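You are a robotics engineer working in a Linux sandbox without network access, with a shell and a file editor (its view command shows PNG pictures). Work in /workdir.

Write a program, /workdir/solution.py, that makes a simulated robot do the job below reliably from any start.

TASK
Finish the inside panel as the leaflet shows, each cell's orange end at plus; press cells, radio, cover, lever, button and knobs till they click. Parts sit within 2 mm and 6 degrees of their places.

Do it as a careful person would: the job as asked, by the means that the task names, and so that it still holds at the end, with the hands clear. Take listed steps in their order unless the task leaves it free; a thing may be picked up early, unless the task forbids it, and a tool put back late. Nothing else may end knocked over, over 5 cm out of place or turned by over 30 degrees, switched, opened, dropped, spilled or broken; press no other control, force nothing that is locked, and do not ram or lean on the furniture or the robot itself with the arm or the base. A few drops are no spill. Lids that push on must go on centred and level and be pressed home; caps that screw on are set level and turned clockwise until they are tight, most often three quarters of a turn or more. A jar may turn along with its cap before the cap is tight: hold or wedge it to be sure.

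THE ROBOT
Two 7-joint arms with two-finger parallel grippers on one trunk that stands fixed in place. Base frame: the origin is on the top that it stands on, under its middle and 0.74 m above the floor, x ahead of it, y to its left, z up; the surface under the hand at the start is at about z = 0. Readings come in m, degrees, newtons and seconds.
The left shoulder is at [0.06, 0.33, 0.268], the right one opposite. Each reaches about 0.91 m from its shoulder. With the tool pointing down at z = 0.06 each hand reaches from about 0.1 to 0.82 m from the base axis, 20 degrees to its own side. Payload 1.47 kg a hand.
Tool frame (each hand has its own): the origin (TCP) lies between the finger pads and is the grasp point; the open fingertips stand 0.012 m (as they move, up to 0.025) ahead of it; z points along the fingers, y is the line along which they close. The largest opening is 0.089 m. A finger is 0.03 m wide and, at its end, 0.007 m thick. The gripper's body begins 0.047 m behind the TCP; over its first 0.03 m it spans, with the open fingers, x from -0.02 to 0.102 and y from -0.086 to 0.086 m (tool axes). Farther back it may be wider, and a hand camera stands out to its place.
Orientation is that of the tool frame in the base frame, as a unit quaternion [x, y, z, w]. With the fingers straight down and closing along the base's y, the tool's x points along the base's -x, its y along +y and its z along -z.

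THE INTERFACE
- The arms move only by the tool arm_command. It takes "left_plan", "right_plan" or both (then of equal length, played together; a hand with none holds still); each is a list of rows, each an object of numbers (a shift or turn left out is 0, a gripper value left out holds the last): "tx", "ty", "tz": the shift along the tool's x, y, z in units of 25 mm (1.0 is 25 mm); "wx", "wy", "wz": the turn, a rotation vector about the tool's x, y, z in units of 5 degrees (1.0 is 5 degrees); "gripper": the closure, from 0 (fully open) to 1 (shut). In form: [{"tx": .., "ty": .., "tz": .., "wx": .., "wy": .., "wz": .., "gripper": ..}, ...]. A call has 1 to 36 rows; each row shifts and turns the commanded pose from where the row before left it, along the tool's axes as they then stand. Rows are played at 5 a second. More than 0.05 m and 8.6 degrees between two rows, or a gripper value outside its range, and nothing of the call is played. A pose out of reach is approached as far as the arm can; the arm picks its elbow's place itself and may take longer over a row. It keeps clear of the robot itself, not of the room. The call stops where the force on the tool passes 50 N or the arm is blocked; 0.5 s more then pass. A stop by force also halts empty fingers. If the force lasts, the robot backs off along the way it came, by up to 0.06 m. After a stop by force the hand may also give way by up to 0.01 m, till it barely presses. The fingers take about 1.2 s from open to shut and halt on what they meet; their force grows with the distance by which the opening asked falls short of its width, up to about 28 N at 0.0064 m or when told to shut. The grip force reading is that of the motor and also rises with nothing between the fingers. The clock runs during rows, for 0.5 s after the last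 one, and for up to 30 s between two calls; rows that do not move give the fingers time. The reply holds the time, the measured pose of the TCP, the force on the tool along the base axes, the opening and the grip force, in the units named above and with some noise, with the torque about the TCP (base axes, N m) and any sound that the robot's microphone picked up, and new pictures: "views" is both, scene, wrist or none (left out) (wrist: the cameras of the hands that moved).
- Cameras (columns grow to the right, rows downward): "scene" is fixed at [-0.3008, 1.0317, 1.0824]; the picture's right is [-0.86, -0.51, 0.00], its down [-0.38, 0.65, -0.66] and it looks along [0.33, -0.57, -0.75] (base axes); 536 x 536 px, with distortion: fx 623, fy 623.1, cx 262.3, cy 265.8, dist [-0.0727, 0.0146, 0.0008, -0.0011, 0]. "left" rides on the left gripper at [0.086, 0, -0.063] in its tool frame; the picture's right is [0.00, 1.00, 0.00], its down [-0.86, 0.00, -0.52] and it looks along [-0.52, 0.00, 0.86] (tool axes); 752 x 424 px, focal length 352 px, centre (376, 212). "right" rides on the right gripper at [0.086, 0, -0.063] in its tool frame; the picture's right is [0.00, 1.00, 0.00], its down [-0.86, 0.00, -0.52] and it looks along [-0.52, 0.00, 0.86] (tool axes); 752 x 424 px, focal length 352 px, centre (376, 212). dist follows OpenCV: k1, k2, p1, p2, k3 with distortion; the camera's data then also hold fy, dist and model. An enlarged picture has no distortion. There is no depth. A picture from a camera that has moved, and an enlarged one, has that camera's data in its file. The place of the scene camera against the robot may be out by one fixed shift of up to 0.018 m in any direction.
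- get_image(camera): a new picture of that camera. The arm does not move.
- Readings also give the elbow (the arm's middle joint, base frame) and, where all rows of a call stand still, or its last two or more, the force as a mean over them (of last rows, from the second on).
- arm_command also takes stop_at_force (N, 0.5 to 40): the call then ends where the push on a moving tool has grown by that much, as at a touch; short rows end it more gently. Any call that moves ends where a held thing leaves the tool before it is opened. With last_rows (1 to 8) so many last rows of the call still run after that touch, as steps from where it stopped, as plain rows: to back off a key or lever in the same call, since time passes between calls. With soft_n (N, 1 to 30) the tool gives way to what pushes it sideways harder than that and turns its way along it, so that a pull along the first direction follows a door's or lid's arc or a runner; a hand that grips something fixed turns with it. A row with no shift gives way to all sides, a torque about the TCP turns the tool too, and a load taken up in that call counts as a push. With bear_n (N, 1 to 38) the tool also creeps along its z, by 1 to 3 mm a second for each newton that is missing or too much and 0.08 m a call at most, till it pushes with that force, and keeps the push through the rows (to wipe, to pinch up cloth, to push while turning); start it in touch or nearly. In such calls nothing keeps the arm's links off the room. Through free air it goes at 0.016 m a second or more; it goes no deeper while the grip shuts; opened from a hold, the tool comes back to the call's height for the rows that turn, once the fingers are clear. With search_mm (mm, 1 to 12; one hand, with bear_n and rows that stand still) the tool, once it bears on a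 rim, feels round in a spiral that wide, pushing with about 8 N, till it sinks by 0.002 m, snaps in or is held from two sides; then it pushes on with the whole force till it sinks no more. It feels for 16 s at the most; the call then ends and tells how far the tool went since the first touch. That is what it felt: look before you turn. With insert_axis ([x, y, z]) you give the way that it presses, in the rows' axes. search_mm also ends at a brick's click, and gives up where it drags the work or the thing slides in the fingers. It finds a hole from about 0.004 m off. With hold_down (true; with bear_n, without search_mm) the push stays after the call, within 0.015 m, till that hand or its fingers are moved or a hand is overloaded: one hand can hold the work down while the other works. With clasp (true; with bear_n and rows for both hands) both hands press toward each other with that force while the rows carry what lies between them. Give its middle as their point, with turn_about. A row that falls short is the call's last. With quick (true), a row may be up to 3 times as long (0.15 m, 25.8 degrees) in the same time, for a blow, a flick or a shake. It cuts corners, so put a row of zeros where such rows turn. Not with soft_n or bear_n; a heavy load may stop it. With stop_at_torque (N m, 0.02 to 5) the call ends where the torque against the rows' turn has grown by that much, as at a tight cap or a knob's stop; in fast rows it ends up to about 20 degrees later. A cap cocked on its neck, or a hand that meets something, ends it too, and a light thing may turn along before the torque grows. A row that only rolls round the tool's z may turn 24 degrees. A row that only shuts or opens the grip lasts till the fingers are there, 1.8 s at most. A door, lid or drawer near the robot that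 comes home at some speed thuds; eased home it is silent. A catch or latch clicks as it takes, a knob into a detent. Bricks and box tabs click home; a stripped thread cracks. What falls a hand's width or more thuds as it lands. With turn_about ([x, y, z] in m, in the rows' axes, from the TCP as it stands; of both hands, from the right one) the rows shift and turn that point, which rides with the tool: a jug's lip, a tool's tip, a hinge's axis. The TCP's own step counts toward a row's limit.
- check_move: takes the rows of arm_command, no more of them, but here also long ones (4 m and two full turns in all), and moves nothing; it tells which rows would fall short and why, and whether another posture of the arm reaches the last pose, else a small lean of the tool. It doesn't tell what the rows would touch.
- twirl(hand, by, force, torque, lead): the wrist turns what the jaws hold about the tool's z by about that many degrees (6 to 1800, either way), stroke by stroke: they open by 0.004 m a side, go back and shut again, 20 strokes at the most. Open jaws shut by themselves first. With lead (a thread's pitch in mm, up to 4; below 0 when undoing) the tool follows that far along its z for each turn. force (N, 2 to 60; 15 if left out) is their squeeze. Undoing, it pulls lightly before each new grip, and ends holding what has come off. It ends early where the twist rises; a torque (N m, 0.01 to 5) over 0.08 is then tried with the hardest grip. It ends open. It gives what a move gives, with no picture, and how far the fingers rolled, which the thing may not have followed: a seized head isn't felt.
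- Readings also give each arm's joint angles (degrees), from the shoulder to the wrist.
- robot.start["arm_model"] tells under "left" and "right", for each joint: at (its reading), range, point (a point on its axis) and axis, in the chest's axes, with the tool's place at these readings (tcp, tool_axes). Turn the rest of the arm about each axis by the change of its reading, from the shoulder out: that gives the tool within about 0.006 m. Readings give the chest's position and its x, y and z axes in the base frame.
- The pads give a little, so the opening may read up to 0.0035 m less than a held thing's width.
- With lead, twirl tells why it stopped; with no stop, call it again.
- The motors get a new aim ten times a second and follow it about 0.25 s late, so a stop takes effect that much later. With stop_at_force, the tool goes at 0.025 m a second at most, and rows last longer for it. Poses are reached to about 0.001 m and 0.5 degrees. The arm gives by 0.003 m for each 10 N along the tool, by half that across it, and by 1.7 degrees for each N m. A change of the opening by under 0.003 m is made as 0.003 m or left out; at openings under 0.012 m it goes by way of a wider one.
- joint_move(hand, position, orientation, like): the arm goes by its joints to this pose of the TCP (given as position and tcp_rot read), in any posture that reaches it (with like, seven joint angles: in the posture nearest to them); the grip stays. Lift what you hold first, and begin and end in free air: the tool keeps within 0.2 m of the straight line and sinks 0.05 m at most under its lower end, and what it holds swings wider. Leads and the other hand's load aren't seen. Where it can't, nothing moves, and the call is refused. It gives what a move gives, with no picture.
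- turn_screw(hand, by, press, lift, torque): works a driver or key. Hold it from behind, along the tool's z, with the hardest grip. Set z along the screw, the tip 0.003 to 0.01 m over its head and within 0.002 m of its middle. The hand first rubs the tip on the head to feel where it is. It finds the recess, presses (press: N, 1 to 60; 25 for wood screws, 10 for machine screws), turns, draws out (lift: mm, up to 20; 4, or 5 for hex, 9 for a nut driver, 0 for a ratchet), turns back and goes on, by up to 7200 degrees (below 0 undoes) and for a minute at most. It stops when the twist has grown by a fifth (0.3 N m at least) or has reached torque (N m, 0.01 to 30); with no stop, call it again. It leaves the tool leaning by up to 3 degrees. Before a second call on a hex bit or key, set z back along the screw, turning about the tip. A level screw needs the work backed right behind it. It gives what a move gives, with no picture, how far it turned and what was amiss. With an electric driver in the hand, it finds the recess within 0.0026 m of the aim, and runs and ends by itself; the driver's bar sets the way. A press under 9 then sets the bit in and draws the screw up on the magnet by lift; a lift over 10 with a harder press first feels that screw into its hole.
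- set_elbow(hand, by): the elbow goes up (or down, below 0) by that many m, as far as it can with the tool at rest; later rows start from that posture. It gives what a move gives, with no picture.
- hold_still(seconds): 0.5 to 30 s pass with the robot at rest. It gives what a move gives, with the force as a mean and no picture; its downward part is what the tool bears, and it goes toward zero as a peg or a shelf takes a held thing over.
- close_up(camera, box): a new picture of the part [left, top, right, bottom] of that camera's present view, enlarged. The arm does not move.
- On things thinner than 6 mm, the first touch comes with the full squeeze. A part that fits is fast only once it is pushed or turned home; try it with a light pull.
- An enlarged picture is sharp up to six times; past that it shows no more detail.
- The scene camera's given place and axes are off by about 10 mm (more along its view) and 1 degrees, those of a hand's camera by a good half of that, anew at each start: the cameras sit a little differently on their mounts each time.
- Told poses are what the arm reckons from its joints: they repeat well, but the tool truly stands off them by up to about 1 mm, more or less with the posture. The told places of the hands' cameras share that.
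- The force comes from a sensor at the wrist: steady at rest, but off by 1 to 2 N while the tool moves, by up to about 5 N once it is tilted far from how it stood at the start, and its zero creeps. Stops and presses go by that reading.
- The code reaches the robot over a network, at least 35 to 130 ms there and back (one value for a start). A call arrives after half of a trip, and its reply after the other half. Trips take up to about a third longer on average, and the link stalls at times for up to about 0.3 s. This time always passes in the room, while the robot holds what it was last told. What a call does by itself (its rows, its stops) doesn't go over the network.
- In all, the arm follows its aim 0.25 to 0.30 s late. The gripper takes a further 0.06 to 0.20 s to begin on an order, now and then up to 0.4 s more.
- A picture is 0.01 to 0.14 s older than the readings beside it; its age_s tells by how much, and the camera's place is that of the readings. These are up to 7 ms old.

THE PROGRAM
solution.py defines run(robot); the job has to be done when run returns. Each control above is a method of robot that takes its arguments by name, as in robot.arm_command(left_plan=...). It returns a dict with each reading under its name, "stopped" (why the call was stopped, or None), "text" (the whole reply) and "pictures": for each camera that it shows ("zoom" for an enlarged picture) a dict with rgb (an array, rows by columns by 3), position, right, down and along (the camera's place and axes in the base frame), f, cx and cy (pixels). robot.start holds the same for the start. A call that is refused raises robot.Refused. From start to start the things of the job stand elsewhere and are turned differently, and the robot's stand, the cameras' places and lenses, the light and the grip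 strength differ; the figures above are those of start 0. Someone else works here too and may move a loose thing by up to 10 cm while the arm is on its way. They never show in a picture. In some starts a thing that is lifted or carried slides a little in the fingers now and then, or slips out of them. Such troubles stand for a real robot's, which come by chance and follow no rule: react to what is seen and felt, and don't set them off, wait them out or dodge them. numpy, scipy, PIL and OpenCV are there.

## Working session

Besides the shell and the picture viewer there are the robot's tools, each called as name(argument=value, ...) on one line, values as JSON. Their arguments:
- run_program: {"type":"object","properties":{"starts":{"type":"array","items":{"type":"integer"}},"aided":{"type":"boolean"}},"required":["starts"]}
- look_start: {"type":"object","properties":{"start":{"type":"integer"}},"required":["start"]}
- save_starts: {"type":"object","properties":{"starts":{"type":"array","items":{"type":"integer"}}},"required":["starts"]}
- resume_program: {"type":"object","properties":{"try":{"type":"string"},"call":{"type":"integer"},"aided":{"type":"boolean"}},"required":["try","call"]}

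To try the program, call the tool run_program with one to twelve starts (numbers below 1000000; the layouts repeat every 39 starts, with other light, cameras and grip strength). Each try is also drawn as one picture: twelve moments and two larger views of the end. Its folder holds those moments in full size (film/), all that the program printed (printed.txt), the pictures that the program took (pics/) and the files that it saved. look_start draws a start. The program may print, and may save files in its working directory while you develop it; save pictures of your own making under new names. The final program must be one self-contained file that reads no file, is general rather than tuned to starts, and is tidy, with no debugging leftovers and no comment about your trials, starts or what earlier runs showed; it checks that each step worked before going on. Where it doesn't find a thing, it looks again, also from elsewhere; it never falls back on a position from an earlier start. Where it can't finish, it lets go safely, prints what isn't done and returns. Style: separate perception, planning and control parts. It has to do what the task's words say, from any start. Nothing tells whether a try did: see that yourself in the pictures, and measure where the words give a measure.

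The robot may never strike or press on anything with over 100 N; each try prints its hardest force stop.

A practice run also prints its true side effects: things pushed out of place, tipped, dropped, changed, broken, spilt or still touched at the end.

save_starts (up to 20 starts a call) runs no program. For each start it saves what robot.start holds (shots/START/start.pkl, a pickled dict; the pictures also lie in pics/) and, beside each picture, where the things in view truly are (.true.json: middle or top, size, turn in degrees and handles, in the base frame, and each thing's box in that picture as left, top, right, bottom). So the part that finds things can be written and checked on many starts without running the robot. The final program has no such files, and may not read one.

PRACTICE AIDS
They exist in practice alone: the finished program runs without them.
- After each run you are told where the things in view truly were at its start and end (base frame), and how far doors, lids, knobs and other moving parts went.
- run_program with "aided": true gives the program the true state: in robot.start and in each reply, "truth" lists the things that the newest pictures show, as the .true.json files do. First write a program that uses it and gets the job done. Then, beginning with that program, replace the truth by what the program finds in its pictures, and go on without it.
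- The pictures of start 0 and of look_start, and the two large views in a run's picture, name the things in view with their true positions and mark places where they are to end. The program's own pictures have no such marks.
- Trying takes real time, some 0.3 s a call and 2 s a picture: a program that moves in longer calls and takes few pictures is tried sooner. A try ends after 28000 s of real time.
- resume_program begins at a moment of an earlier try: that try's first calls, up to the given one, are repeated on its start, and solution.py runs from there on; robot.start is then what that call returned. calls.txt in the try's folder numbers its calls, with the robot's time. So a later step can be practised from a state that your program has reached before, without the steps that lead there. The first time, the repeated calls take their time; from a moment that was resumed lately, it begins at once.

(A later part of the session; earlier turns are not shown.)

```bash
cd /workdir && cat src/d2_room.py src/d3_moves.py
```

```text
# ======================================================================================
# Planning: free room for the hands and ways for the arms
# ======================================================================================

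OTHER = {'left': 'right', 'right': 'left'}
SIDE = {'left': 1, 'right': -1}
JOINT_WEIGHTS = np.array([1, 1, 0.8, 0.8, 0.5, 0.5, 0.3])
GUARD = np.array([14, 26, 32, 26, 26, 26, 26, 0])       # the room that the robot itself keeps round each link


class Relief:
    """The heights of the things on the table, one for each square millimetre."""
    CORNER, SIZE = np.array([-300, -1000]), np.array([1200, 2000])

    def __init__(self, things, finger_room):
        heights = np.zeros(self.SIZE, np.float32)
        for thing in things:
            for solid in thing.shape.solids:
                cells = self.cell(carry(thing.pose, solid.corners))
                (x0, y0), (x1, y1) = cells.min(axis=0), cells.max(axis=0) + 1
                places = np.stack(np.mgrid[x0:x1, y0:y1], axis=-1) + self.CORNER
                heights[x0:x1, y0:y1] = np.maximum(heights[x0:x1, y0:y1], solid.roof(thing.pose, places))
        self.heights = heights
        self.for_fingers = cv2.dilate(heights, np.ones((2 * finger_room + 1,) * 2)) + 0.4
        self.for_body = cv2.dilate(heights, np.ones((13, 13))) + 6

    def cell(self, points):
        return np.clip((points[..., :2] - self.CORNER + 0.5).astype(int), 0, self.SIZE - 1)

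    def over(self, heights, points):
        """How far each point lies above the given heights."""
        cells = self.cell(points)
        return points[..., 2] - heights[cells[..., 0], cells[..., 1]]

    def admits(self, tool, gap, opened, back=60):
        """Whether the hand has room at this pose and on its straight way there."""
        fingers, rest = hand_skin(gap, opened)
        tools = np.array([tool @ shift(z=-way) for way in np.linspace(0, back, 1 if tool[2, 2] < -0.99 else 5)])
        return all(self.over(heights, carry(tools, points)).min() > 0 for heights, points in (
            (self.for_fingers, fingers[::17]), (self.for_body, rest), (self.for_fingers, fingers)))

    def may_admit(self, tools, gaps):
        """A quick first test of many tool poses by their fingertips alone."""
        tips = block((-13.5, 0, 13.5), (-1, 1), (1,)) * np.c_[np.ones(len(gaps)), gaps / 2 + 3, tip_reach(gaps)][:, None]
        return self.over(self.for_fingers, carry(tools, tips)).min(axis=-1) > 0


def hull_planes(thing):
    """The planes of a few simple convex hulls round a thing."""
    hulls = [thing.shape] if thing.kind else thing.shape.solids
    for hull in hulls:
        planes = getattr(hull, 'planes', ())
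        if not 0 < len(planes) <= 10:
            planes = np.c_[np.r_[np.eye(3), -np.eye(3)], np.r_[-hull.corners.max(axis=0), hull.corners.min(axis=0)]]
        yield planes @ inverse(thing.pose)


def load_balls(kind, in_tool):
    """Balls round a part in the fingers."""
    centres = carry(in_tool, lattice(kind.shape.low + 3, kind.shape.high - 3, 25))
    return np.c_[centres, np.full(len(centres), 7)]


class Space:
    """The room of one arm among the things on the table, for one or more postures of the other arm."""

    def __init__(self, arm, on_tool, things, others):
        self.arm, self.on_tool = arm, on_tool
        self.other_centres, radii, links = others
        self.other_radii = radii + GUARD[links]
        things = [thing for thing in things if thing.shape is not ARM_FOOT] + [Thing(BEHIND, np.eye(4))]
        hulls = [planes for thing in things for planes in hull_planes(thing)]
        self.planes = np.concatenate(hulls).astype(np.float32)
        self.firsts = np.cumsum([0] + [len(planes) for planes in hulls[:-1]])

    def clearance(self, postures, hand_too=True):
        """The least free distance for each posture of the other arm and of this; the hand may be left to a relief."""
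        centres, radii, links = self.arm.balls(postures, self.on_tool)
        centres = centres.astype(np.float32)
        moving, hand = (links >= 2) & (hand_too | (links < 7)), links == 7
        heights = centres[:, moving] @ self.planes[:, :3].T + self.planes[:, 3]
        world = np.minimum(np.maximum.reduceat(heights, self.firsts, axis=2).min(axis=2), centres[:, moving, 2])
        least = (world - radii[moving]).min(axis=1)
        for inner, outer, guard in ((links <= 1, links >= 5, 0), (links <= 2, hand, 1), (np.isin(links, (3, 4)), hand, 0)):
            guarded = (radii + guard * GUARD[links])[inner]
            least = np.minimum(least, ball_gap(centres[:, inner], guarded, centres[:, outer], radii[outer]))
        return np.minimum(least, [ball_gap(centres, radii, other[None], self.other_radii) for other in self.other_centres])

    def postures(self, tools):
        """For each tool pose a few postures, shape (n, k, 7), and whether they reach it."""
        arm, tools = self.arm, np.asarray(tools)
        wrists = tools[:, :3, 3] - 200 * tools[:, :3, 2] - arm.foot
        bearing = np.degrees(np.arctan2(wrists[:, 1], wrists[:, 0])) * arm.sense
        styles = np.array([(0, 10, 0, 120, 0, 70, 0), (0, 10, 0, 120, 100, 80, 0), (0, 10, 0, 120, -100, 80, 0),
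                           (50, 20, -50, 140, 0, 60, 0), (-50, 20, 50, 140, 0, 60, 0),
                           (20, -20, -20, 150, 150, -60, 0), (-20, -20, 20, 150, -150, -60, 0)])
        seeds = (styles + bearing[:, None, None] * np.eye(7)[0]).reshape(-1, 7)
        targets = np.repeat(tools, len(styles), axis=0)
        turned = arm.tool(seeds)[:, :3, :3].transpose(0, 2, 1) @ targets[:, :3, :3]
        roll = np.arctan2(turned[:, 1, 0] - turned[:, 0, 1], turned[:, 0, 0] + turned[:, 1, 1])
        seeds[:, 6] = np.degrees(roll) * arm.sense
        postures, reached = arm.solve(targets, seeds)
        return postures.reshape(len(tools), -1, 7), reached.reshape(len(tools), -1)

    def strain(self, postures):
        """How far a posture is from an easy one."""
        return (np.abs(postures[..., 2]) / 60 + np.abs(postures[..., 4]) / 120
                + np.maximum(0, 22 - self.arm.slack(postures)) / 8 + np.maximum(0, 45 - postures[..., 3]) / 15)

    def stands(self, ways, hand_too=False):
        """For each list of tool poses: the postures along it, their cost (infinite where none do), and which
        of the other arm's postures suits them best."""
        ways = np.asarray(ways)
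        postures, usable = self.postures(ways[:, 0])
        which = np.nonzero(usable)[0]
        paths, costs, rests = np.zeros((*ways.shape[:2], 7)), np.full(len(ways), np.inf), np.zeros(len(ways), int)
        if not len(which):
            return paths, costs, rests
        steps, least = [postures[usable]], np.full((len(self.other_centres), len(which)), np.inf)
        for k in range(ways.shape[1]):
            if k:
                step, reached = self.arm.solve(ways[which, k], steps[-1], rounds=10, relax=0)
                least[:, ~reached | (np.abs(step - steps[0]).max(axis=1) > 45)] = 0
                steps.append(step)
            least = np.minimum(least, self.clearance(steps[-1], hand_too))
        steps = np.stack(steps, axis=1)
        tight = np.where(least > 6, np.maximum(0, 30 - least) / 8 + np.arange(len(least))[:, None] / 4, np.inf)
        cost = self.strain(steps).max(axis=1) + tight.min(axis=0)
        for k in np.flatnonzero(cost < np.inf):
            if cost[k] < costs[which[k]]:
                paths[which[k]], costs[which[k]], rests[which[k]] = steps[k], cost[k], tight[:, k].argmin()
        return paths, costs, rests

    def route(self, start, goal, margin=25.0):
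        """Postures to pass, by straight lines in the joints, from start to goal; None if no way is found."""
        ends = np.array([start, goal])
        at_ends = self.clearance(ends)[0]

        def free(postures):
            away = np.abs(postures[:, None] - ends) @ JOINT_WEIGHTS
            return self.clearance(postures)[0] > np.minimum(margin, (at_ends - 2 + away / 2).min(axis=1))

        def open_line(a, b):
            line = np.linspace(a, b, int(np.abs(b - a) @ JOINT_WEIGHTS / 2) + 3)
            places = self.arm.tool(line)[:, :3, 3]
            chord = np.linspace(places[0], places[-1], len(line))
            plain = norm(places - chord).max() < 150 and places[:, 2].min() > places[[0, -1], 2].min() - 35
            return plain and free(line[::6]).all() and free(line).all()

        if open_line(start, goal):
            return [goal]
        random = np.random.default_rng(0)
        shares = np.clip(random.uniform(-0.3, 1.3, (400, 1)), 0, 1)
        scatter = random.uniform(0, 1, (400, 1)) ** 2 * random.normal((0, -25, 0, -15, 0, 15, 0), 30, (400, 7))
        raised, _ = self.arm.solve(np.array([shift(z=z) @ tool for z in (50, 120, 220) for tool in self.arm.tool(ends)]),
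                                   np.tile(ends, (3, 1)), relax=0)
        nodes = np.r_[raised, (raised[::2] + raised[1::2]) / 2, start + shares * (goal - start) + scatter]
        nodes = np.r_[ends, nodes[free(nodes) & (self.arm.slack(nodes) > 4)]]
        lengths, checked = norm((nodes[:, None] - nodes) * JOINT_WEIGHTS) ** 1.1 + 25, set()
        for _ in range(400):
            before = dijkstra(lengths, indices=0, return_predecessors=True)[1]
            path = [1]
            while path[0] > 0:
                path.insert(0, before[path[0]])
            if path[0] < 0:
                break
            for a, b in zip(path, path[1:]):
                if (a, b) not in checked and not open_line(nodes[a], nodes[b]):
                    lengths[a, b] = lengths[b, a] = 0
                    break
                checked.add((a, b))
            else:
                return list(nodes[path[1:]])
        return self.route(start, goal, margin / 2) if margin > 15 else None


def ball_gap(centres, radii, others, other_radii):
    """The least distance between two sets of balls, for each of n pairs of sets."""
    squares = ((centres ** 2).sum(axis=2)[..., None] + (others ** 2).sum(axis=2)[:, None]
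               - 2 * centres @ others.transpose(0, 2, 1))
    return (np.sqrt(np.maximum(squares, 0)) - radii[:, None] - other_radii).min(axis=(1, 2))
# ======================================================================================
# Planning: which hand takes a part, how, and whether it passes it to the other
# ======================================================================================

APPROACH, LIFT, HOVER = 60.0, 55.0, 30.0
EXCHANGE_COST = 7.0


@dataclass(eq=False)
class Stand:
    """One hand at the part: where the part is, and the arm's posture before it goes straight there."""
    hand: str
    grip: Grip
    part: np.ndarray
    opened: float
    before: np.ndarray = None
    rest: np.ndarray = None     # the posture of the other arm meanwhile
    cost: float = 0.0
    short: float = 0.0          # how far above its seat the fingers have to let the part go

    @property
    def tool(self):
        return self.part @ self.grip.tool


class Planner:
    def __init__(self, world):
        self.world = world
        self.refused = []       # (hand, tool pose) that turned out not to work

    def rests(self, hand):
        """Postures in which an idle arm is out of the way, the usual one first."""
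        swing = SIDE[hand] * self.world.arms[hand].sense
        return np.array([[swing * out, -8, 0, 108, 0, 64, 0] for out in (85, 35, 105)], float)

    def on_tool(self, hand, gap=None):
        load = self.world.loads[hand]
        balls = hand_balls(self.world.gaps[hand] if gap is None else gap)
        return np.r_[balls, load_balls(load.kind, load.in_tool)] if load else balls

    def space(self, hand, others=None, gap=None):
        """The room of an arm while the other stands as it does, or in one of the given postures."""
        other = OTHER[hand]
        others = self.world.postures[other][None] if others is None else others
        return Space(self.world.arms[hand], self.on_tool(hand, gap), self.world.things,
                     self.world.arms[other].balls(others, self.on_tool(other)))

    def allowed(self, hand, tool):
        return not any(hand == whose and all(np.less(apart(tool, bad), (12, 10))) for whose, bad in self.refused)

    def reachable(self, hand, stands, way, aloft=False):
        """Those of the stands that the arm can take up along way(stand), its last pose coming first."""
        foot = self.world.arms[hand].foot
        stands = [stand for stand in stands if norm(stand.tool[:2, 3] - foot[:2]) < 900 and self.allowed(hand, stand.tool)]
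        if not stands:
            return []
        rests = self.rests(OTHER[hand])
        space = self.space(hand, rests, max(stand.opened for stand in stands))
        found = zip(stands, *space.stands([way(stand) for stand in stands], aloft))
        done = [replace(stand, hand=hand, before=path[-1], rest=rests[rest], cost=stand.cost + cost)
                for stand, path, cost, rest in found if cost < np.inf]
        return sorted(done, key=lambda stand: stand.cost)

    def take_options(self, thing, grips):
        """The grips whose fingertips have room at the part as it lies, as stands, the most promising first."""
        relief = Relief(self.world.besides(thing), finger_room=1)
        tools = thing.pose @ np.array([grip.tool for grip in grips])
        tilts = tilt_of(-tools[:, :3, 2])
        usable = (tilts < 65) & relief.may_admit(tools, np.array([grip.width for grip in grips]))
        stands = [Stand('', grips[k], thing.pose, 0.0, cost=grips[k].cost + tilts[k] / 20 + (tilts[k] / 45) ** 4)
                  for k in np.flatnonzero(usable)]
        return relief, sorted(stands, key=lambda stand: stand.cost)

    def takes(self, relief, options, hands, wanted=lambda stand: True, batch=16):
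        """Yields lists of stands in which the hands can take the part, one stand for each way of turning the tool."""
        seen, found = set(), []
        for stand in options:
            key = (stand.grip.tool[:3, :3] * 5).round().astype(int).tobytes()
            if key in seen:
                continue
            width = stand.grip.width
            by = next((by for by in (14, 9, 5) if relief.admits(stand.tool, width, wider(width, by), APPROACH)), 0)
            if by and wanted(stand):
                seen.add(key)
                found.append(replace(stand, opened=wider(width, by), cost=stand.cost + 6 / by))
            if len(found) == batch:
                yield [taken for hand in hands for taken in self.reachable(hand, found, self.way_to_take)]
                found = []
        yield [taken for hand in hands for taken in self.reachable(hand, found, self.way_to_take)]

    @staticmethod
    def way_to_take(stand):
        return [stand.tool, shift(z=LIFT) @ stand.tool, stand.tool @ shift(z=-APPROACH)]

    def put_options(self, kind, seat, grips):
        """For each grip the stands in which the fingertips have room when the part is about to go home."""
        relief = Relief(self.world.things, finger_room=0)
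        held, widths = np.array([grip.tool for grip in grips]), np.array([grip.width for grip in grips])
        options = {}
        for part in seat @ kind.turns[::3 if kind is BUTTON else 1]:
            tools = shift(z=kind.loose[-1]) @ part @ held
            tilts = tilt_of(-tools[:, :3, 2])
            for k in np.flatnonzero((tilts < 47) & relief.may_admit(tools, widths)):
                cost = grips[k].cost + tilts[k] / 7 + (tilts[k] / 33) ** 4
                options.setdefault(grips[k], []).append(Stand('', grips[k], part, wider(widths[k], 4), cost=cost))
        return relief, options

    @staticmethod
    def lowest(kind, relief, stand):
        """The stand with the lowest height at which the hand has room to let the part go, or None."""
        for short in kind.loose:
            if relief.admits(shift(z=short) @ stand.tool, stand.grip.width, stand.opened, 30):
                return replace(stand, short=short, cost=stand.cost + (short - kind.loose[0]) / 2)
        return None

    def puts(self, kind, relief, stands, hand):
        stands = [stand for stand in (self.lowest(kind, relief, stand) for stand in stands) if stand]
        return self.reachable(hand, stands, lambda stand: [shift(z=z) @ stand.tool for z in (stand.short, kind.lead + HOVER)])

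    def best_puts(self, kind, relief, options, hand, count=10):
        """The best stands at the seat for one hand, with grips that differ."""
        stands = sorted(itertools.chain(*options.values()), key=lambda stand: stand.cost)
        found = {}
        for k in range(0, min(len(stands), 480), 60):
            for stand in self.puts(kind, relief, stands[k:k + 60], hand):
                found.setdefault(stand.grip, stand)
            if len(found) >= count:
                break
        return sorted(found.values(), key=lambda stand: stand.cost)[:3 * count]

    def plan_take(self, thing, seat):
        """The stand in which to take a part so that it can reach its seat, or None."""
        kind, grips = thing.kind, grips_of(thing.kind)
        relief, options = self.take_options(thing, grips)
        at_seat, put_options = self.put_options(kind, seat, grips)
        best = None
        direct = sorted((stand for stand in options if stand.grip in put_options),
                        key=lambda stand: stand.cost + min(put.cost for put in put_options[stand.grip]))
        for takes in itertools.islice(self.takes(relief, direct, OTHER, lambda stand: any(
                self.lowest(kind, at_seat, put) for put in put_options[stand.grip])), 8):
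            for hand in OTHER:
                mine = {take.grip: take for take in takes if take.hand == hand}
                for put in self.puts(kind, at_seat, [put for grip in mine for put in put_options[grip]], hand):
                    cost = mine[put.grip].cost + put.cost
                    if not best or cost < best.cost:
                        best = replace(mine[put.grip], cost=cost)
            if best:
                break
        if best and best.cost < 2 * grips[0].cost + EXCHANGE_COST + 4:
            return best
        for hand in OTHER:
            for put in self.best_puts(kind, at_seat, put_options, OTHER[hand])[:12]:
                worth = [stand for stand in options if not best or stand.cost + put.cost + EXCHANGE_COST < best.cost]
                for takes in itertools.islice(self.takes(relief, worth[:1500], [hand],
                                                         lambda stand: side_by_side(stand.grip, put.grip)), 4):
                    cost = takes[0].cost + put.cost + EXCHANGE_COST if takes else np.inf
                    if cost < (best.cost if best else np.inf):
                        best = replace(takes[0], cost=cost)
                    if takes:
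                        break
        return best or next((min(takes, key=lambda stand: stand.cost)
                             for takes in self.takes(relief, options, OTHER) if takes), None)

    def plan_put(self, hand, seat):
        """The stand in which this hand brings its load to the seat, or None."""
        load = self.world.loads[hand]
        grip = Grip(inverse(load.in_tool), load.width)
        relief, options = self.put_options(load.kind, seat, [grip])
        return next(iter(self.puts(load.kind, relief, options.get(grip, []), hand)), None)

    def plan_exchange(self, hand, seat):
        """Two stands, the giver's and the taker's, that bring the load nearer to its seat; or None."""
        load, other = self.world.loads[hand], OTHER[hand]
        giving, grips = Grip(inverse(load.in_tool), load.width), grips_of(load.kind)
        relief, options = self.put_options(load.kind, seat, grips)
        beside = {grip: options[grip] for grip in list(options)[:600] if side_by_side(giving, grip)}
        meetings = (self.meeting(hand, giving, put.grip) for put in self.best_puts(load.kind, relief, beside, other)[:6])
        return next(filter(None, meetings), None)

    def meeting(self, hand, giving, taking):
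        """Where in the air two hands can hold a part together."""
        other, random = OTHER[hand], np.random.default_rng(len(self.refused))
        parts = np.tile(np.eye(4), (6000, 1, 1))
        parts[:, :3, :3] = Rotation.random(len(parts), random_state=random).as_matrix()
        parts[:, :3, 3] = random.uniform((200, -200, 130), (360, 200, 300), (len(parts), 3))
        ease = sum((parts @ grip.tool)[:, :3, 2] @ (0.3, -0.8 * SIDE[whose], -1)
                   for whose, grip in ((hand, giving), (other, taking)))
        parts = parts[np.argsort(-ease)[:150]]
        paths, costs = {}, parts[:, 2, 3] / 100
        for whose, grip in ((hand, giving), (other, taking)):
            space = self.space(whose, self.rests(OTHER[whose])[:1], wider(grip.width, 10))
            ways = [[part @ grip.tool, part @ grip.tool @ shift(z=-APPROACH)] for part in parts]
            paths[whose], cost, _ = space.stands(ways, hand_too=True)
            costs = costs + np.where([self.allowed(whose, way[0]) for way in ways], cost, np.inf)
        for k in np.argsort(costs)[:np.isfinite(costs).sum()]:
            balls = [self.world.arms[whose].balls(paths[whose][k][:1], hand_balls(FULL_GAP)) for whose in (hand, other)]
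            if all(ball_gap(centres[:, links < 7], radii[links < 7], *rest[:2]) > 40
                   for (centres, radii, links), rest in (balls, balls[::-1])):
                return (Stand(hand, giving, parts[k], wider(giving.width, 8), paths[hand][k][0], self.rests(other)[0]),
                        Stand(other, taking, parts[k], wider(taking.width, 8), paths[other][k][1]))
        return None

    def plan_set_down(self, hand):
        """The stand in which to lay the load on a free place of the mat that both hands reach well, or None."""
        load = self.world.loads[hand]
        kind, grip = load.kind, Grip(inverse(load.in_tool), load.width)
        relief, opened = Relief(self.world.things, finger_room=3), wider(load.width, 8)
        room = ndimage.distance_transform_edt(relief.heights[::5, ::5] == 0) * 5
        places = [place for place in lattice((100, -450, 0), (520, 450, 0), 30)
                  if cv2.pointPolygonTest(self.world.table.astype(np.float32), tuple(place[:2]), True) > 90]

        def unease(place):
            crowding = max(0, kind.shape.radius + 60 - room[tuple(relief.cell(place) // 5)])
            return crowding * 10 + sum(abs(norm(place - arm.foot) - 420) for arm in self.world.arms.values())

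        stands = []
        for place, rest, spin in itertools.product(sorted(places, key=unease)[:12:4], resting_poses(kind), kind.turns):
            tilt = tilt_of(-(rest @ spin @ grip.tool)[:3, 2])
            cost = unease(place) / 100 + tilt / 15 + tilt_of(rest[:3, 2]) / 90
            stands += [Stand('', grip, shift(*place) @ turn(Z, yaw) @ rest @ spin, opened, cost=cost)
                       for yaw in range(0, 360, 45) if tilt < 65]
        for short in (0, 3, 8, 15):
            fitting = (replace(stand, short=short) for stand in sorted(stands, key=lambda stand: stand.cost)
                       if relief.admits(shift(z=short) @ stand.tool, load.width, opened))
            if found := self.reachable(hand, list(itertools.islice(fitting, 120)), lambda stand: [
                    stand.tool, stand.tool @ shift(z=-APPROACH), shift(z=LIFT) @ stand.tool]):
                return found[0]
        return None

    def handiest(self, stands, way, aloft=False):
        """The stand that either hand takes up most easily from where it is, or None."""
        found = [stand for hand in OTHER if not self.world.loads[hand] for stand in self.reachable(hand, stands, way, aloft)]
        return min(found, default=None, key=lambda stand: stand.cost + norm(
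            (stand.before - self.world.postures[stand.hand]) * JOINT_WEIGHTS) / 80)

    def plan_press(self, thing):
        """The stand in which the shut fingertips rest on the top of a part that is home, or None."""
        relief = Relief(self.world.besides(thing), finger_room=0)
        under = carry(thing.pose, lattice((-4, -4, 0), (4, 4, 0), 1))[:, :2]
        top = max(solid.roof(thing.pose, under).max() for solid in thing.shape.solids)
        over = pose(np.r_[thing.pose[:2, 3], top], self.world.housing.pose[:3, :3])
        stands = [Stand('', Grip(turn(Z, yaw) @ DOWN @ shift(z=-tip_reach(0)), 0), over, 0.0, cost=bool(yaw % 180) * 1.5)
                  for yaw in range(0, 360, 90)]
        stands = [stand for stand in stands if relief.admits(shift(z=1) @ stand.tool, 0, 0)] or stands
        return self.handiest(stands, lambda stand: [stand.tool, shift(z=thing.kind.loose[-1] + HOVER) @ stand.tool])

    def in_sight(self, patch, eye):
        """Whether nothing known stands between a camera and the patch."""
        points = np.r_[patch.corners[patch.corners[:, 2] > 0], [patch.middle]]
        return not any(thing.shape.hides(carry(inverse(thing.pose), points), carry(inverse(thing.pose), eye), -8).any()
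                       for thing in self.world.things if thing.shape in (MAST, ARM_FOOT, EASEL)
                       and thing.shape.distance(carry(inverse(thing.pose), points)).min() > 8)

    def plan_look(self, patch):
        """A stand with a slanting view of the patch, across the directions that were tried before; or None."""
        stands = []
        for heading, lean, distance in itertools.product(range(0, 360, 30), (5, -10, 20), (260, 360)):
            tool = shift(*patch.middle) @ turn(Z, heading) @ DOWN @ turn(Y, lean) @ shift(*-carry(CAMERA, distance * Z))
            eye = carry(tool, CAMERA[:3, 3])
            again = sum(abs(unit((eye - patch.middle)[:2]) @ look) for look in patch.looks)
            if self.in_sight(patch, eye):
                stands.append(Stand('', Grip(tool, FULL_GAP), np.eye(4), FULL_GAP,
                                    cost=4 * again + abs(lean - 5) / 10 + distance / 70))
        return self.handiest(stands, lambda stand: [stand.tool], aloft=True)

    def plan_overview(self, hand, bearing):
        """The stand from which a hand's camera looks down on a sector of the table, or None."""
        over = shift(*self.world.arms[hand].foot) @ turn(Z, bearing * SIDE[hand]) @ shift(420, 0, 440)
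        tool = over @ turn(Y, 13) @ turn(Z, -90) @ turn(X, 180) @ inverse(CAMERA)
        stand = Stand(hand, Grip(tool, FULL_GAP), np.eye(4), FULL_GAP)
        return next(iter(self.reachable(hand, [stand], lambda stand: [tool], aloft=True)), None)
```

```bash
cd /workdir && cat src/e1_rig.py src/e2_mover.py src/e3_scout.py src/e4_fitter.py src/f_job.py
```

```text
# ======================================================================================
# Control: the robot's commands
# ======================================================================================

class Setback(Exception):
    """A step did not go as planned; it may be tried again."""


class GiveUp(Exception):
    """The job cannot be finished."""


class Rig:
    """The robot in millimetres and poses. It keeps the world's record of the arms up to date."""

    def __init__(self, robot, world):
        self.robot, self.world = robot, world
        self.mounts = {hand: CAMERA for hand in OTHER}
        self.readings, self.clicks = {}, 0
        self.note(robot.start)

    def note(self, reply):
        self.readings.update(reply)
        self.clicks += any(sound in str(reply.get('heard')) for sound in ('snap', 'click'))
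        for hand in OTHER:
            self.world.postures[hand] = np.array(self.readings[f'{hand}_joint angles'], float)
            self.world.gaps[hand] = float(np.clip(self.readings[f'{hand}_finger_gap'] * 1000, 0, FULL_GAP))

    def call(self, control, **arguments):
        try:
            reply = getattr(self.robot, control)(**arguments)
        except self.robot.Refused as refusal:
            raise Setback(f'the robot refused {control}: {refusal}') from None
        self.note(reply)
        for hand, load in self.world.loads.items():
            if load and abs(self.world.gaps[hand] - load.width) > min(2.5, load.width / 2):
                self.note(self.robot.hold_still(seconds=2))
                load.width, load.sound = self.world.gaps[hand], False
                self.world.loads[hand] = load if load.width > 1.2 else None
                raise Setback(f'the {load.kind.name} slipped in or out of the fingers')
        return reply

    def tool(self, hand):
        rotation = Rotation.from_quat(self.readings[f'{hand}_tcp_rot']).as_matrix()
        return pose(np.array(self.readings[f'{hand}_position']) * 1000, rotation)

    def force(self, hand):
        return np.array(self.readings[f'{hand}_contact_force'], float)

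    @staticmethod
    def rows(start, target, step):
        """Rows that lead straight from one pose to another, each of at most step mm."""
        way = untwist(inverse(start) @ target)
        count = int(max(norm(way[:3]) / step, norm(way[3:]) / min(step, 8))) + 1
        poses = [start @ twist(way * k / count) for k in range(count + 1)]
        return [dict(zip(('tx', 'ty', 'tz', 'wx', 'wy', 'wz'), (untwist(inverse(a) @ b) / np.repeat((25, 5), 3)).tolist()))
                for a, b in zip(poses, poses[1:])]

    def play(self, hand, rows, **options):
        for k in range(0, len(rows), 36):
            reply = self.call('arm_command', **{f'{hand}_plan': rows[k:k + 36]}, **options)
            if reply['stopped']:
                break
        return reply

    def slide(self, hand, target, step=20.0, pause=0, **options):
        return self.play(hand, self.rows(self.tool(hand), target, step) + [{}] * pause, **options)

    def set_gap(self, hand, gap, pause=0):
        return self.play(hand, [{'gripper': float(np.clip(1 - gap / FULL_GAP, 0, 1))}] + [{}] * pause)

    def swing(self, hand, posture, halvings=2):
        """Goes straight in the joints; a way that the robot refuses as a whole is gone in halves."""
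        tool = self.world.arms[hand].tool(posture)
        try:
            return self.call('joint_move', hand=hand, position=(tool[:3, 3] / 1000).tolist(), like=posture.tolist(),
                             orientation=Rotation.from_matrix(tool[:3, :3]).as_quat().tolist())
        except Setback:
            if not halvings:
                raise
        reply = self.swing(hand, (self.world.postures[hand] + posture) / 2, halvings - 1)
        return reply if reply['stopped'] else self.swing(hand, posture, halvings - 1)

    def look(self, hand, points=None, margin=4.0):
        """A picture from the hand's camera, enlarged to show the given points with a margin round them."""
        if points is None:
            picture = self.call('get_image', camera=hand)['pictures'][hand]
        else:
            local = carry(inverse(self.tool(hand) @ self.mounts[hand]), points)
            depth = np.maximum(local[:, 2:], 20)
            pixels = np.concatenate([(local[:, :2] + side * margin) / depth for side in (1, -1)]) * FOCAL + PICTURE / 2
            low, high = np.clip([pixels.min(axis=0), pixels.max(axis=0)], 0, PICTURE)
            half = PICTURE / 2 * np.clip(((high - low) / PICTURE).max(), 1 / 6, 1)
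            middle = np.clip((low + high) / 2, half, PICTURE - half)
            box = np.r_[middle - half, middle + half].round().astype(int).tolist()
            picture = self.call('close_up', camera=hand, box=box)['pictures']['zoom']
        return View(picture, self.tool(hand)[:3, 3], self.mounts[hand])
class Mover:
    """Brings the arms to their stands and away again."""

    def __init__(self, rig, planner):
        self.rig, self.planner, self.world = rig, planner, rig.world

    def go(self, hand, posture):
        if np.abs(self.world.postures[hand] - posture).max() < 2:
            return
        way = self.planner.space(hand).route(self.world.postures[hand], posture)
        if way is None:
            raise Setback(f'no free way for the {hand} arm')
        for posture in way:
            if self.rig.swing(hand, posture)['stopped']:
                raise Setback(f'the {hand} arm was stopped on its way')

    def clear(self, hand, posture):
        """Sends an arm to a resting posture, after the other one if that is in its way."""
        try:
            if self.planner.space(hand).clearance(posture[None]).min() > 15:
                return self.go(hand, posture)
        except Setback:
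            pass
        self.go(OTHER[hand], self.planner.rests(OTHER[hand])[0])
        return self.go(hand, posture)

    def take_up(self, stand):
        if stand is None:
            raise Setback('no posture found for the next move')
        if not self.world.loads[stand.hand] and abs(self.world.gaps[stand.hand] - stand.opened) > 1.5:
            self.rig.set_gap(stand.hand, stand.opened)
        try:
            if stand.rest is not None:
                self.clear(OTHER[stand.hand], stand.rest)
            self.go(stand.hand, stand.before)
        except Setback:
            self.planner.refused.append((stand.hand, stand.tool))
            raise

    def reach(self, stand, target, step=12.0, tolerance=1.5, **options):
        """A straight move that has to arrive; where it doesn't, the stand is not planned again."""
        self.rig.slide(stand.hand, target, step, pause=0 if options else 1, **options)
        if not np.less(apart(self.rig.tool(stand.hand), target), (tolerance, 2)).all():
            self.planner.refused.append((stand.hand, stand.tool))
            raise Setback(f'the {stand.hand} hand did not arrive')

    def withdraw(self, hand, back=30.0, up=25.0):
        """Back along the fingers, then up."""
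        start = self.rig.tool(hand)
        behind = start @ shift(z=-back)
        self.rig.play(hand, self.rig.rows(start, behind, 12) + self.rig.rows(behind, shift(z=up) @ behind, 25))

    def park(self):
        for hand in OTHER:
            self.clear(hand, self.planner.rests(hand)[0])
class Scout:
    """Takes the pictures that keep the world's record of the table true."""
    BEARINGS = (95, 40, -15, -70)

    def __init__(self, mover):
        self.mover, self.rig, self.planner, self.world = mover, mover.rig, mover.planner, mover.world
        self.mount_support = {hand: 0.0 for hand in OTHER}
        self.surveys = 0

    def look(self, hand, points=None, margin=4.0, ignoring=()):
        """A view that knows what stands in it."""
        view = self.rig.look(hand, points, margin)
        view.blockers = [(finger_shape(round(self.world.gaps[whose])), view.tool if whose == hand else self.rig.tool(whose))
                         for whose in OTHER]
        view.blockers += [(thing.shape, thing.pose) for thing in self.world.besides(*ignoring) if thing.kind]
        return view

    def look_at_table(self, hand, thing, margin):
        """A close view of something that lies about; the board under it is set right on the way."""
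        view = self.look(hand, thing.corners, margin, ignoring=[thing])
        boards = [board for board in self.world.furniture if board.shape in BOARDS]
        for board in boards:
            if board.shape.distance(carry(inverse(board.pose), thing.middle)) < 30:
                fit = fit_shape([(view, board.shape)], board.pose, (2, 2, 0.1, 0.02, 0.02, 0.5), shift(*thing.middle), 4)
                board.pose = fit.pose if fit.support > 0.35 else board.pose
        view.foreign = foreign(view, self.world.furniture)
        view.blockers += [(board.shape, board.pose) for board in boards]
        return view

    def calibrate(self, hand, open_view):
        views, gaps = [open_view], [self.world.gaps[hand]]
        for gap in (62, 35, 12):
            self.rig.set_gap(hand, gap, pause=1)
            views.append(self.rig.look(hand))
            gaps.append(self.world.gaps[hand])
        mount, support = find_mount(views, gaps)
        if support > self.mount_support[hand]:
            self.rig.mounts[hand], self.mount_support[hand] = mount, support

    def overviews(self):
        """Views of the whole table, from other places at each survey."""
        views, aside = [], (0, 14, -14)[self.surveys % 3]
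        for hand in OTHER:
            mine = []
            for bearing in self.BEARINGS[::-SIDE[hand]]:
                try:
                    self.mover.take_up(self.planner.plan_overview(hand, min(bearing + aside, 100)))
                except Setback:
                    continue
                mine.append(self.look(hand))
                if self.mount_support[hand] < 0.52:
                    self.calibrate(hand, mine[-1])
            for view in mine:
                view.pose = view.tool @ self.rig.mounts[hand]
            views += mine
        return views

    def survey(self, keen=False):
        """Forgets where all loose things are and charts the table anew."""
        world = self.world
        unseen = [] if world.with_shape(EASEL) else [Thing(AHEAD, np.eye(4))]
        boards = [thing for thing in world.things if thing.shape in BOARDS]
        world.things = world.besides(*world.loose(*STEPS), *world.patches) + unseen
        try:
            views = self.overviews()
        finally:
            world.things = world.besides(*unseen)
        self.surveys += 1
        world.table, found = find_furniture(views, world.besides(*boards))
        world.things = world.besides(*(world.with_shape(thing.shape) for thing in found)) + found
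        world.things += Chart(views, world.things).patches(world.table, keen)
        if world.with_shape(PARTS_BOARD) and not world.home(SPINDLE):
            world.things.append(Patch.of(SPINDLE, world.with_shape(PARTS_BOARD).pose @ shift(*HOLDER)))

    def watcher(self, patch):
        """The hand whose camera has a good view of a patch from where it is, if any."""
        for hand in OTHER:
            camera = self.rig.tool(hand) @ self.rig.mounts[hand]
            local = carry(inverse(camera), patch.corners)
            in_frame = (np.abs(local[:, :2] / local[:, 2:] + (0, 0.2)) < (0.8, 0.35)).all()
            slant = tilt_of(unit(camera[:3, 3] - patch.middle))
            if in_frame and 150 < local[:, 2].mean() < 380 and 12 < slant < 42 and self.planner.in_sight(patch, camera[:3, 3]):
                return hand
        return None

    def inspect(self, patch):
        """Looks at a patch from close by and puts the parts that it turns out to be in its place."""
        hand = None if patch.looks else self.watcher(patch)
        if not hand:
            stand = self.planner.plan_look(patch)
            patch.looks.append(unit((carry(stand.tool, CAMERA[:3, 3]) - patch.middle)[:2]) if stand else np.zeros(2))
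            self.mover.take_up(stand)
            hand = stand.hand
        else:
            patch.looks.append(unit((carry(self.rig.tool(hand), CAMERA[:3, 3]) - patch.middle)[:2]))
        first = len(patch.looks) == 1
        view = self.look_at_table(hand, patch, 12 if first else 45)
        kinds = sorted((kind for kind in STEPS if len(self.world.home(kind)) < len(kind.seats)), key=patch.misfit)
        kinds = [kind for kind in kinds if patch.misfit(kind) < patch.misfit(kinds[0]) + (1.3 if first else 4)]
        area = patch.size.prod()
        while area > 0.4 * patch.size.prod() and (found := recognise(view, patch, kinds, self.world.furniture)):
            if not (found := right_way_round(view, found)):
                return
            thing = Thing(found.kind.shape, found.pose, found.kind, leaning=found.leaning)
            covered = [other for other in self.world.patches if cv2.pointPolygonTest(
                cv2.convexHull(thing.corners[:, :2].astype(np.float32)), tuple(other.middle[:2]), True) > -8]
            self.world.things = self.world.besides(patch, *covered) + [thing]
            view.blockers.append((thing.shape, thing.pose))
            view.foreign[view.cover(view.blockers[-1:], 2)] = np.nan
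            area -= 1.3 * Patch.of(thing.kind, thing.pose).size.prod()
        if len(patch.looks) >= 3:
            self.world.things = self.world.besides(patch)

    def find(self, kind):
        """A loose part of the kind, with what lies round it known too."""
        for keen in (False, True, True, None):
            while not self.world.loose(kind) and self.world.patches:
                self.inspect(min(self.world.patches, key=lambda patch: patch.misfit(kind) + len(patch.looks)))
            if self.world.loose(kind):
                break
            if keen is None:
                raise GiveUp(f'the {kind.name} is nowhere to be seen')
            self.survey(keen)
        thing = self.world.loose(kind)[0]
        while near := [patch for patch in self.world.patches if len(patch.looks) < 2
                       and norm(patch.middle - thing.middle) < patch.shape.radius + thing.shape.radius + 45]:
            self.inspect(near[0])
        return thing
class Fitter:
    """The work of the hands on one part."""

    def __init__(self, scout):
        self.scout, self.mover, self.rig = scout, scout.mover, scout.rig
        self.planner, self.world = scout.planner, scout.world

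    def held(self, hand):
        """The pose of the part in this hand."""
        return self.rig.tool(hand) @ self.world.loads[hand].in_tool

    def look_at_load(self, hand):
        load = self.world.loads[hand]
        view = self.scout.look(hand, carry(self.held(hand), load.kind.shape.corners), 8)
        load.in_tool = find_in_hand(view, view.tool, load)

    def close_on(self, stand):
        """Shuts the fingers and tells whether they hold the faces that they were meant to."""
        self.rig.set_gap(stand.hand, 0, pause=1)
        return abs(self.world.gaps[stand.hand] - stand.grip.width + 0.3) < 1.3

    def feel_for_cradle(self, stand):
        """A cell lies deep between two ribs: the half shut fingertips touch down on them."""
        hand = stand.hand
        self.rig.set_gap(hand, stand.grip.width + 3.5)
        self.rig.slide(hand, shift(z=-1.2) @ stand.tool, step=0.7, stop_at_force=3.5)
        self.rig.slide(hand, shift(z=0.4) @ self.rig.tool(hand))

    def take(self, thing, seat):
        """Lifts a loose part; the hand that holds it is returned."""
        stand = self.planner.plan_take(thing, seat)
        self.mover.take_up(stand)
        hand, kind = stand.hand, thing.kind
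        seen = confirm(self.scout.look_at_table(hand, thing, 12), thing)
        self.world.things.remove(thing)
        if seen is None:
            self.world.things.append(Patch.of(kind, thing.pose))
            raise Setback(f'the {kind.name} is not where it was')
        try:
            stand = replace(stand, part=seen)
            target = shift(z=2.0 if kind is CELL else 0.0) @ stand.tool
            self.mover.reach(stand, target @ shift(z=-APPROACH * 0.6))
            self.mover.reach(stand, target, step=4, tolerance=2.2, stop_at_force=6)
            if kind is CELL:
                self.feel_for_cradle(stand)
            if not self.close_on(stand):
                self.planner.refused.append((hand, stand.tool))
                raise Setback(f'the fingers missed the {kind.name}')
        except Setback:
            self.rig.set_gap(hand, stand.opened)
            self.mover.withdraw(hand, APPROACH)
            self.world.things.append(Patch.of(kind, seen))
            raise
        self.world.loads[hand] = Load(kind, inverse(self.rig.tool(hand)) @ seen, self.world.gaps[hand])
        self.rig.slide(hand, shift(z=LIFT) @ self.rig.tool(hand), step=10, pause=1)
        self.look_at_load(hand)
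        return hand

    def exchange(self, giver, taker):
        """Passes a part from one hand to the other."""
        load = self.world.loads[giver.hand]
        self.mover.take_up(giver)
        self.mover.take_up(taker)
        view = self.scout.look(taker.hand, carry(self.held(giver.hand), load.kind.shape.corners), 10)
        tool = self.rig.tool(giver.hand)
        taker = replace(taker, part=tool @ find_in_hand(view, tool, load, slack=2.5))
        try:
            self.mover.reach(taker, taker.tool @ shift(z=-APPROACH * 0.6))
            self.mover.reach(taker, taker.tool, step=4, stop_at_force=4)
            if not self.close_on(taker):
                raise Setback(f'the {taker.hand} hand missed the {load.kind.name}')
        except Setback:
            self.planner.refused.append((taker.hand, taker.tool))
            self.rig.set_gap(taker.hand, taker.opened)
            self.mover.withdraw(taker.hand, APPROACH, up=0)
            raise
        self.world.loads[giver.hand] = None
        self.world.loads[taker.hand] = Load(load.kind, inverse(self.rig.tool(taker.hand)) @ taker.part,
                                            self.world.gaps[taker.hand])
        try:
            self.rig.set_gap(giver.hand, giver.opened, pause=1)
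        finally:
            self.mover.withdraw(giver.hand, APPROACH, up=0)
        self.look_at_load(taker.hand)

    def let_go(self, stand):
        self.world.loads[stand.hand] = None
        self.rig.set_gap(stand.hand, stand.opened, pause=1)
        self.mover.withdraw(stand.hand)

    def set_down(self, hand):
        """Lays the load on the mat, to be taken anew."""
        stand, kind = self.planner.plan_set_down(hand), self.world.loads[hand].kind
        self.mover.take_up(stand)
        self.rig.slide(hand, shift(z=stand.short - 1) @ stand.tool, step=2, stop_at_force=3)
        self.world.things.append(Patch.of(kind, self.held(hand)))
        self.let_go(stand)

    def aim(self, stand):
        """Looks at the part and at its socket from just above; the stand comes back with the exact seat."""
        hand, load, world = stand.hand, self.world.loads[stand.hand], self.world
        kind, seat = load.kind, inverse(world.housing.pose) @ stand.part
        self.mover.reach(stand, shift(z=kind.lead + 16) @ stand.tool)
        around = np.r_[carry(self.held(hand), kind.shape.corners), carry(stand.part, kind.shape.corners),
                       carry(world.housing.pose, block((-35, 35), (seat[1, 3],), (0,)))]
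        views = [self.scout.look(hand), self.scout.look(hand, around, 6)]
        before, load.in_tool = load.in_tool, find_in_hand(views[1], views[1].tool, load)
        if not np.less(apart(before, load.in_tool), (2.5, 5)).all():
            raise Setback(f'the {kind.name} has moved in the fingers')
        for view in views:
            view.blockers += [(kind.shape, view.tool @ load.in_tool), (POCKET_WALLS, world.housing.pose)]
        housing, part = find_socket(views, world.housing.pose, seat, next(iter(world.home(kind.base)), None))
        world.place_housing(housing)
        return replace(stand, part=part, grip=Grip(inverse(load.in_tool), load.width))

    def lower(self, stand):
        """Brings the part into its socket as far as the fingers may; returns its height over the seat."""
        hand, kind = stand.hand, self.world.loads[stand.hand].kind
        clicks = self.rig.clicks

        def height():
            return (self.held(hand) - stand.part)[2, 3]

        def push(force, beyond, step):
            self.rig.slide(hand, shift(z=stand.short - beyond) @ stand.tool, step, stop_at_force=force)

        for _ in range(2):
            self.mover.reach(stand, shift(z=kind.lead + 3) @ stand.tool, step=8)
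        push(5, 0 if stand.short else 3, 1.5)
        if height() > max(kind.lead - 2.5, stand.short + 1):
            down = (self.rig.tool(hand)[:3, :3].T @ -Z).tolist()
            self.rig.play(hand, [{}] * 4, bear_n=6, search_mm=3.5, insert_axis=down)
            if height() > kind.lead - 2.5:
                raise Setback(f'the {kind.name} did not find its socket')
            stand = replace(stand, part=shift(*(self.held(hand) - stand.part)[:2, 3]) @ stand.part)
        wants_click = kind.clicks and not stand.short and self.rig.clicks == clicks
        if height() > stand.short + 1 or wants_click:
            push(18, 1 if stand.short else 7, 1.5)
        if height() > max(stand.short + 2, 0.6 * kind.lead):
            raise Setback(f'the {kind.name} jammed in its socket')
        return height()

    def insert(self, stand):
        """Puts the load into its seat and sees to it that it is home."""
        hand, kind = stand.hand, self.world.loads[stand.hand].kind
        self.mover.take_up(stand)
        clicks = self.rig.clicks
        try:
            stand = self.aim(stand)
            height = self.lower(stand)
        except Setback:
            self.rig.slide(hand, shift(z=kind.lead + HOVER) @ stand.tool, step=6)
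            raise
        thing = Thing(kind.shape, stand.part, kind, seat=inverse(self.world.housing.pose) @ stand.part)
        self.world.things.append(thing)
        self.let_go(stand)
        if height > 1.2 or (kind.clicks and self.rig.clicks == clicks):
            self.press(thing, clicks)

    def press(self, thing, clicks):
        """Presses a part home with the shut fingertips, ever harder until it clicks."""
        kind, stand = thing.kind, self.planner.plan_press(thing)
        self.mover.take_up(stand)
        self.mover.reach(stand, shift(z=kind.loose[-1] + 8) @ stand.tool)
        for force, step in ((14, 2), (28, 2), (40, 2), (40, 4)) if kind.clicks else ((8, 2), (22, 2)):
            self.rig.slide(stand.hand, shift(z=-3 - 0.4 * force) @ stand.tool, step, stop_at_force=force)
            height = (self.rig.tool(stand.hand) - stand.tool)[2, 3]
            if (self.rig.clicks > clicks or not kind.clicks) and height < 1.5:
                break
        self.mover.withdraw(stand.hand)
        if abs(height) > 2.2:
            self.world.things.remove(thing)
            self.world.things.append(Patch.of(kind, thing.pose))
            raise Setback(f'the {kind.name} is not home')
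        if kind.clicks and self.rig.clicks == clicks:
            print(f'The {kind.name} is down on its seat, but no click was heard.')
# ======================================================================================
# The job
# ======================================================================================

class Job:
    ATTEMPTS = 10

    def __init__(self, robot):
        self.world = World(robot.start)
        self.rig, self.planner = Rig(robot, self.world), Planner(self.world)
        self.mover = Mover(self.rig, self.planner)
        self.scout = Scout(self.mover)
        self.fitter = Fitter(self.scout)

    def holder(self):
        return next((hand for hand, load in self.world.loads.items() if load), None)

    def get_bearings(self):
        for hand in OTHER:
            tool = self.rig.tool(hand)
            self.rig.slide(hand, shift(z=max(0, 330 - tool[2, 3])) @ tool, step=40)
        for _ in range(3):
            self.scout.survey()
            if self.world.housing and self.world.with_shape(EASEL):
                return
        if not self.world.housing:
            raise GiveUp('the housing is nowhere to be seen')

    def advance(self, kind, seat):
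        """The next move that brings a part nearer to its seat."""
        hand, place = self.holder(), self.world.housing.pose @ seat
        if not hand:
            self.fitter.take(self.scout.find(kind), place)
        elif not self.world.loads[hand].sound:
            self.fitter.set_down(hand)
        elif stand := self.planner.plan_put(hand, place):
            self.fitter.insert(stand)
        elif stands := self.planner.plan_exchange(hand, place):
            self.fitter.exchange(*stands)
        else:
            self.fitter.set_down(hand)

    def install(self, kind, seat):
        before, self.planner.refused = len(self.world.home(kind)), []
        for _ in range(3 * self.ATTEMPTS):
            try:
                self.advance(kind, seat)
            except Setback as setback:
                print(f'Trying again: {setback}.')
            if len(self.world.home(kind)) > before:
                return
        raise GiveUp(f'the {kind.name} could not be fitted')

    def finish(self):
        """Leaves the hands empty and clear."""
        for step in (lambda: self.holder() and self.fitter.set_down(self.holder()), self.mover.park) * 2:
            with contextlib.suppress(Setback):
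                step()


def run(robot):
    job = Job(robot)
    try:
        job.get_bearings()
        for kind in STEPS:
            for seat in kind.seats:
                job.install(kind, seat)
        print('All parts are fitted.')
    except (GiveUp, Setback) as reason:
        missing = [kind.name for kind in STEPS if len(job.world.home(kind)) < len(kind.seats)]
        print(f'Stopped, as {reason}. Not fitted: {", ".join(missing)}.')
    finally:
        job.finish()
```

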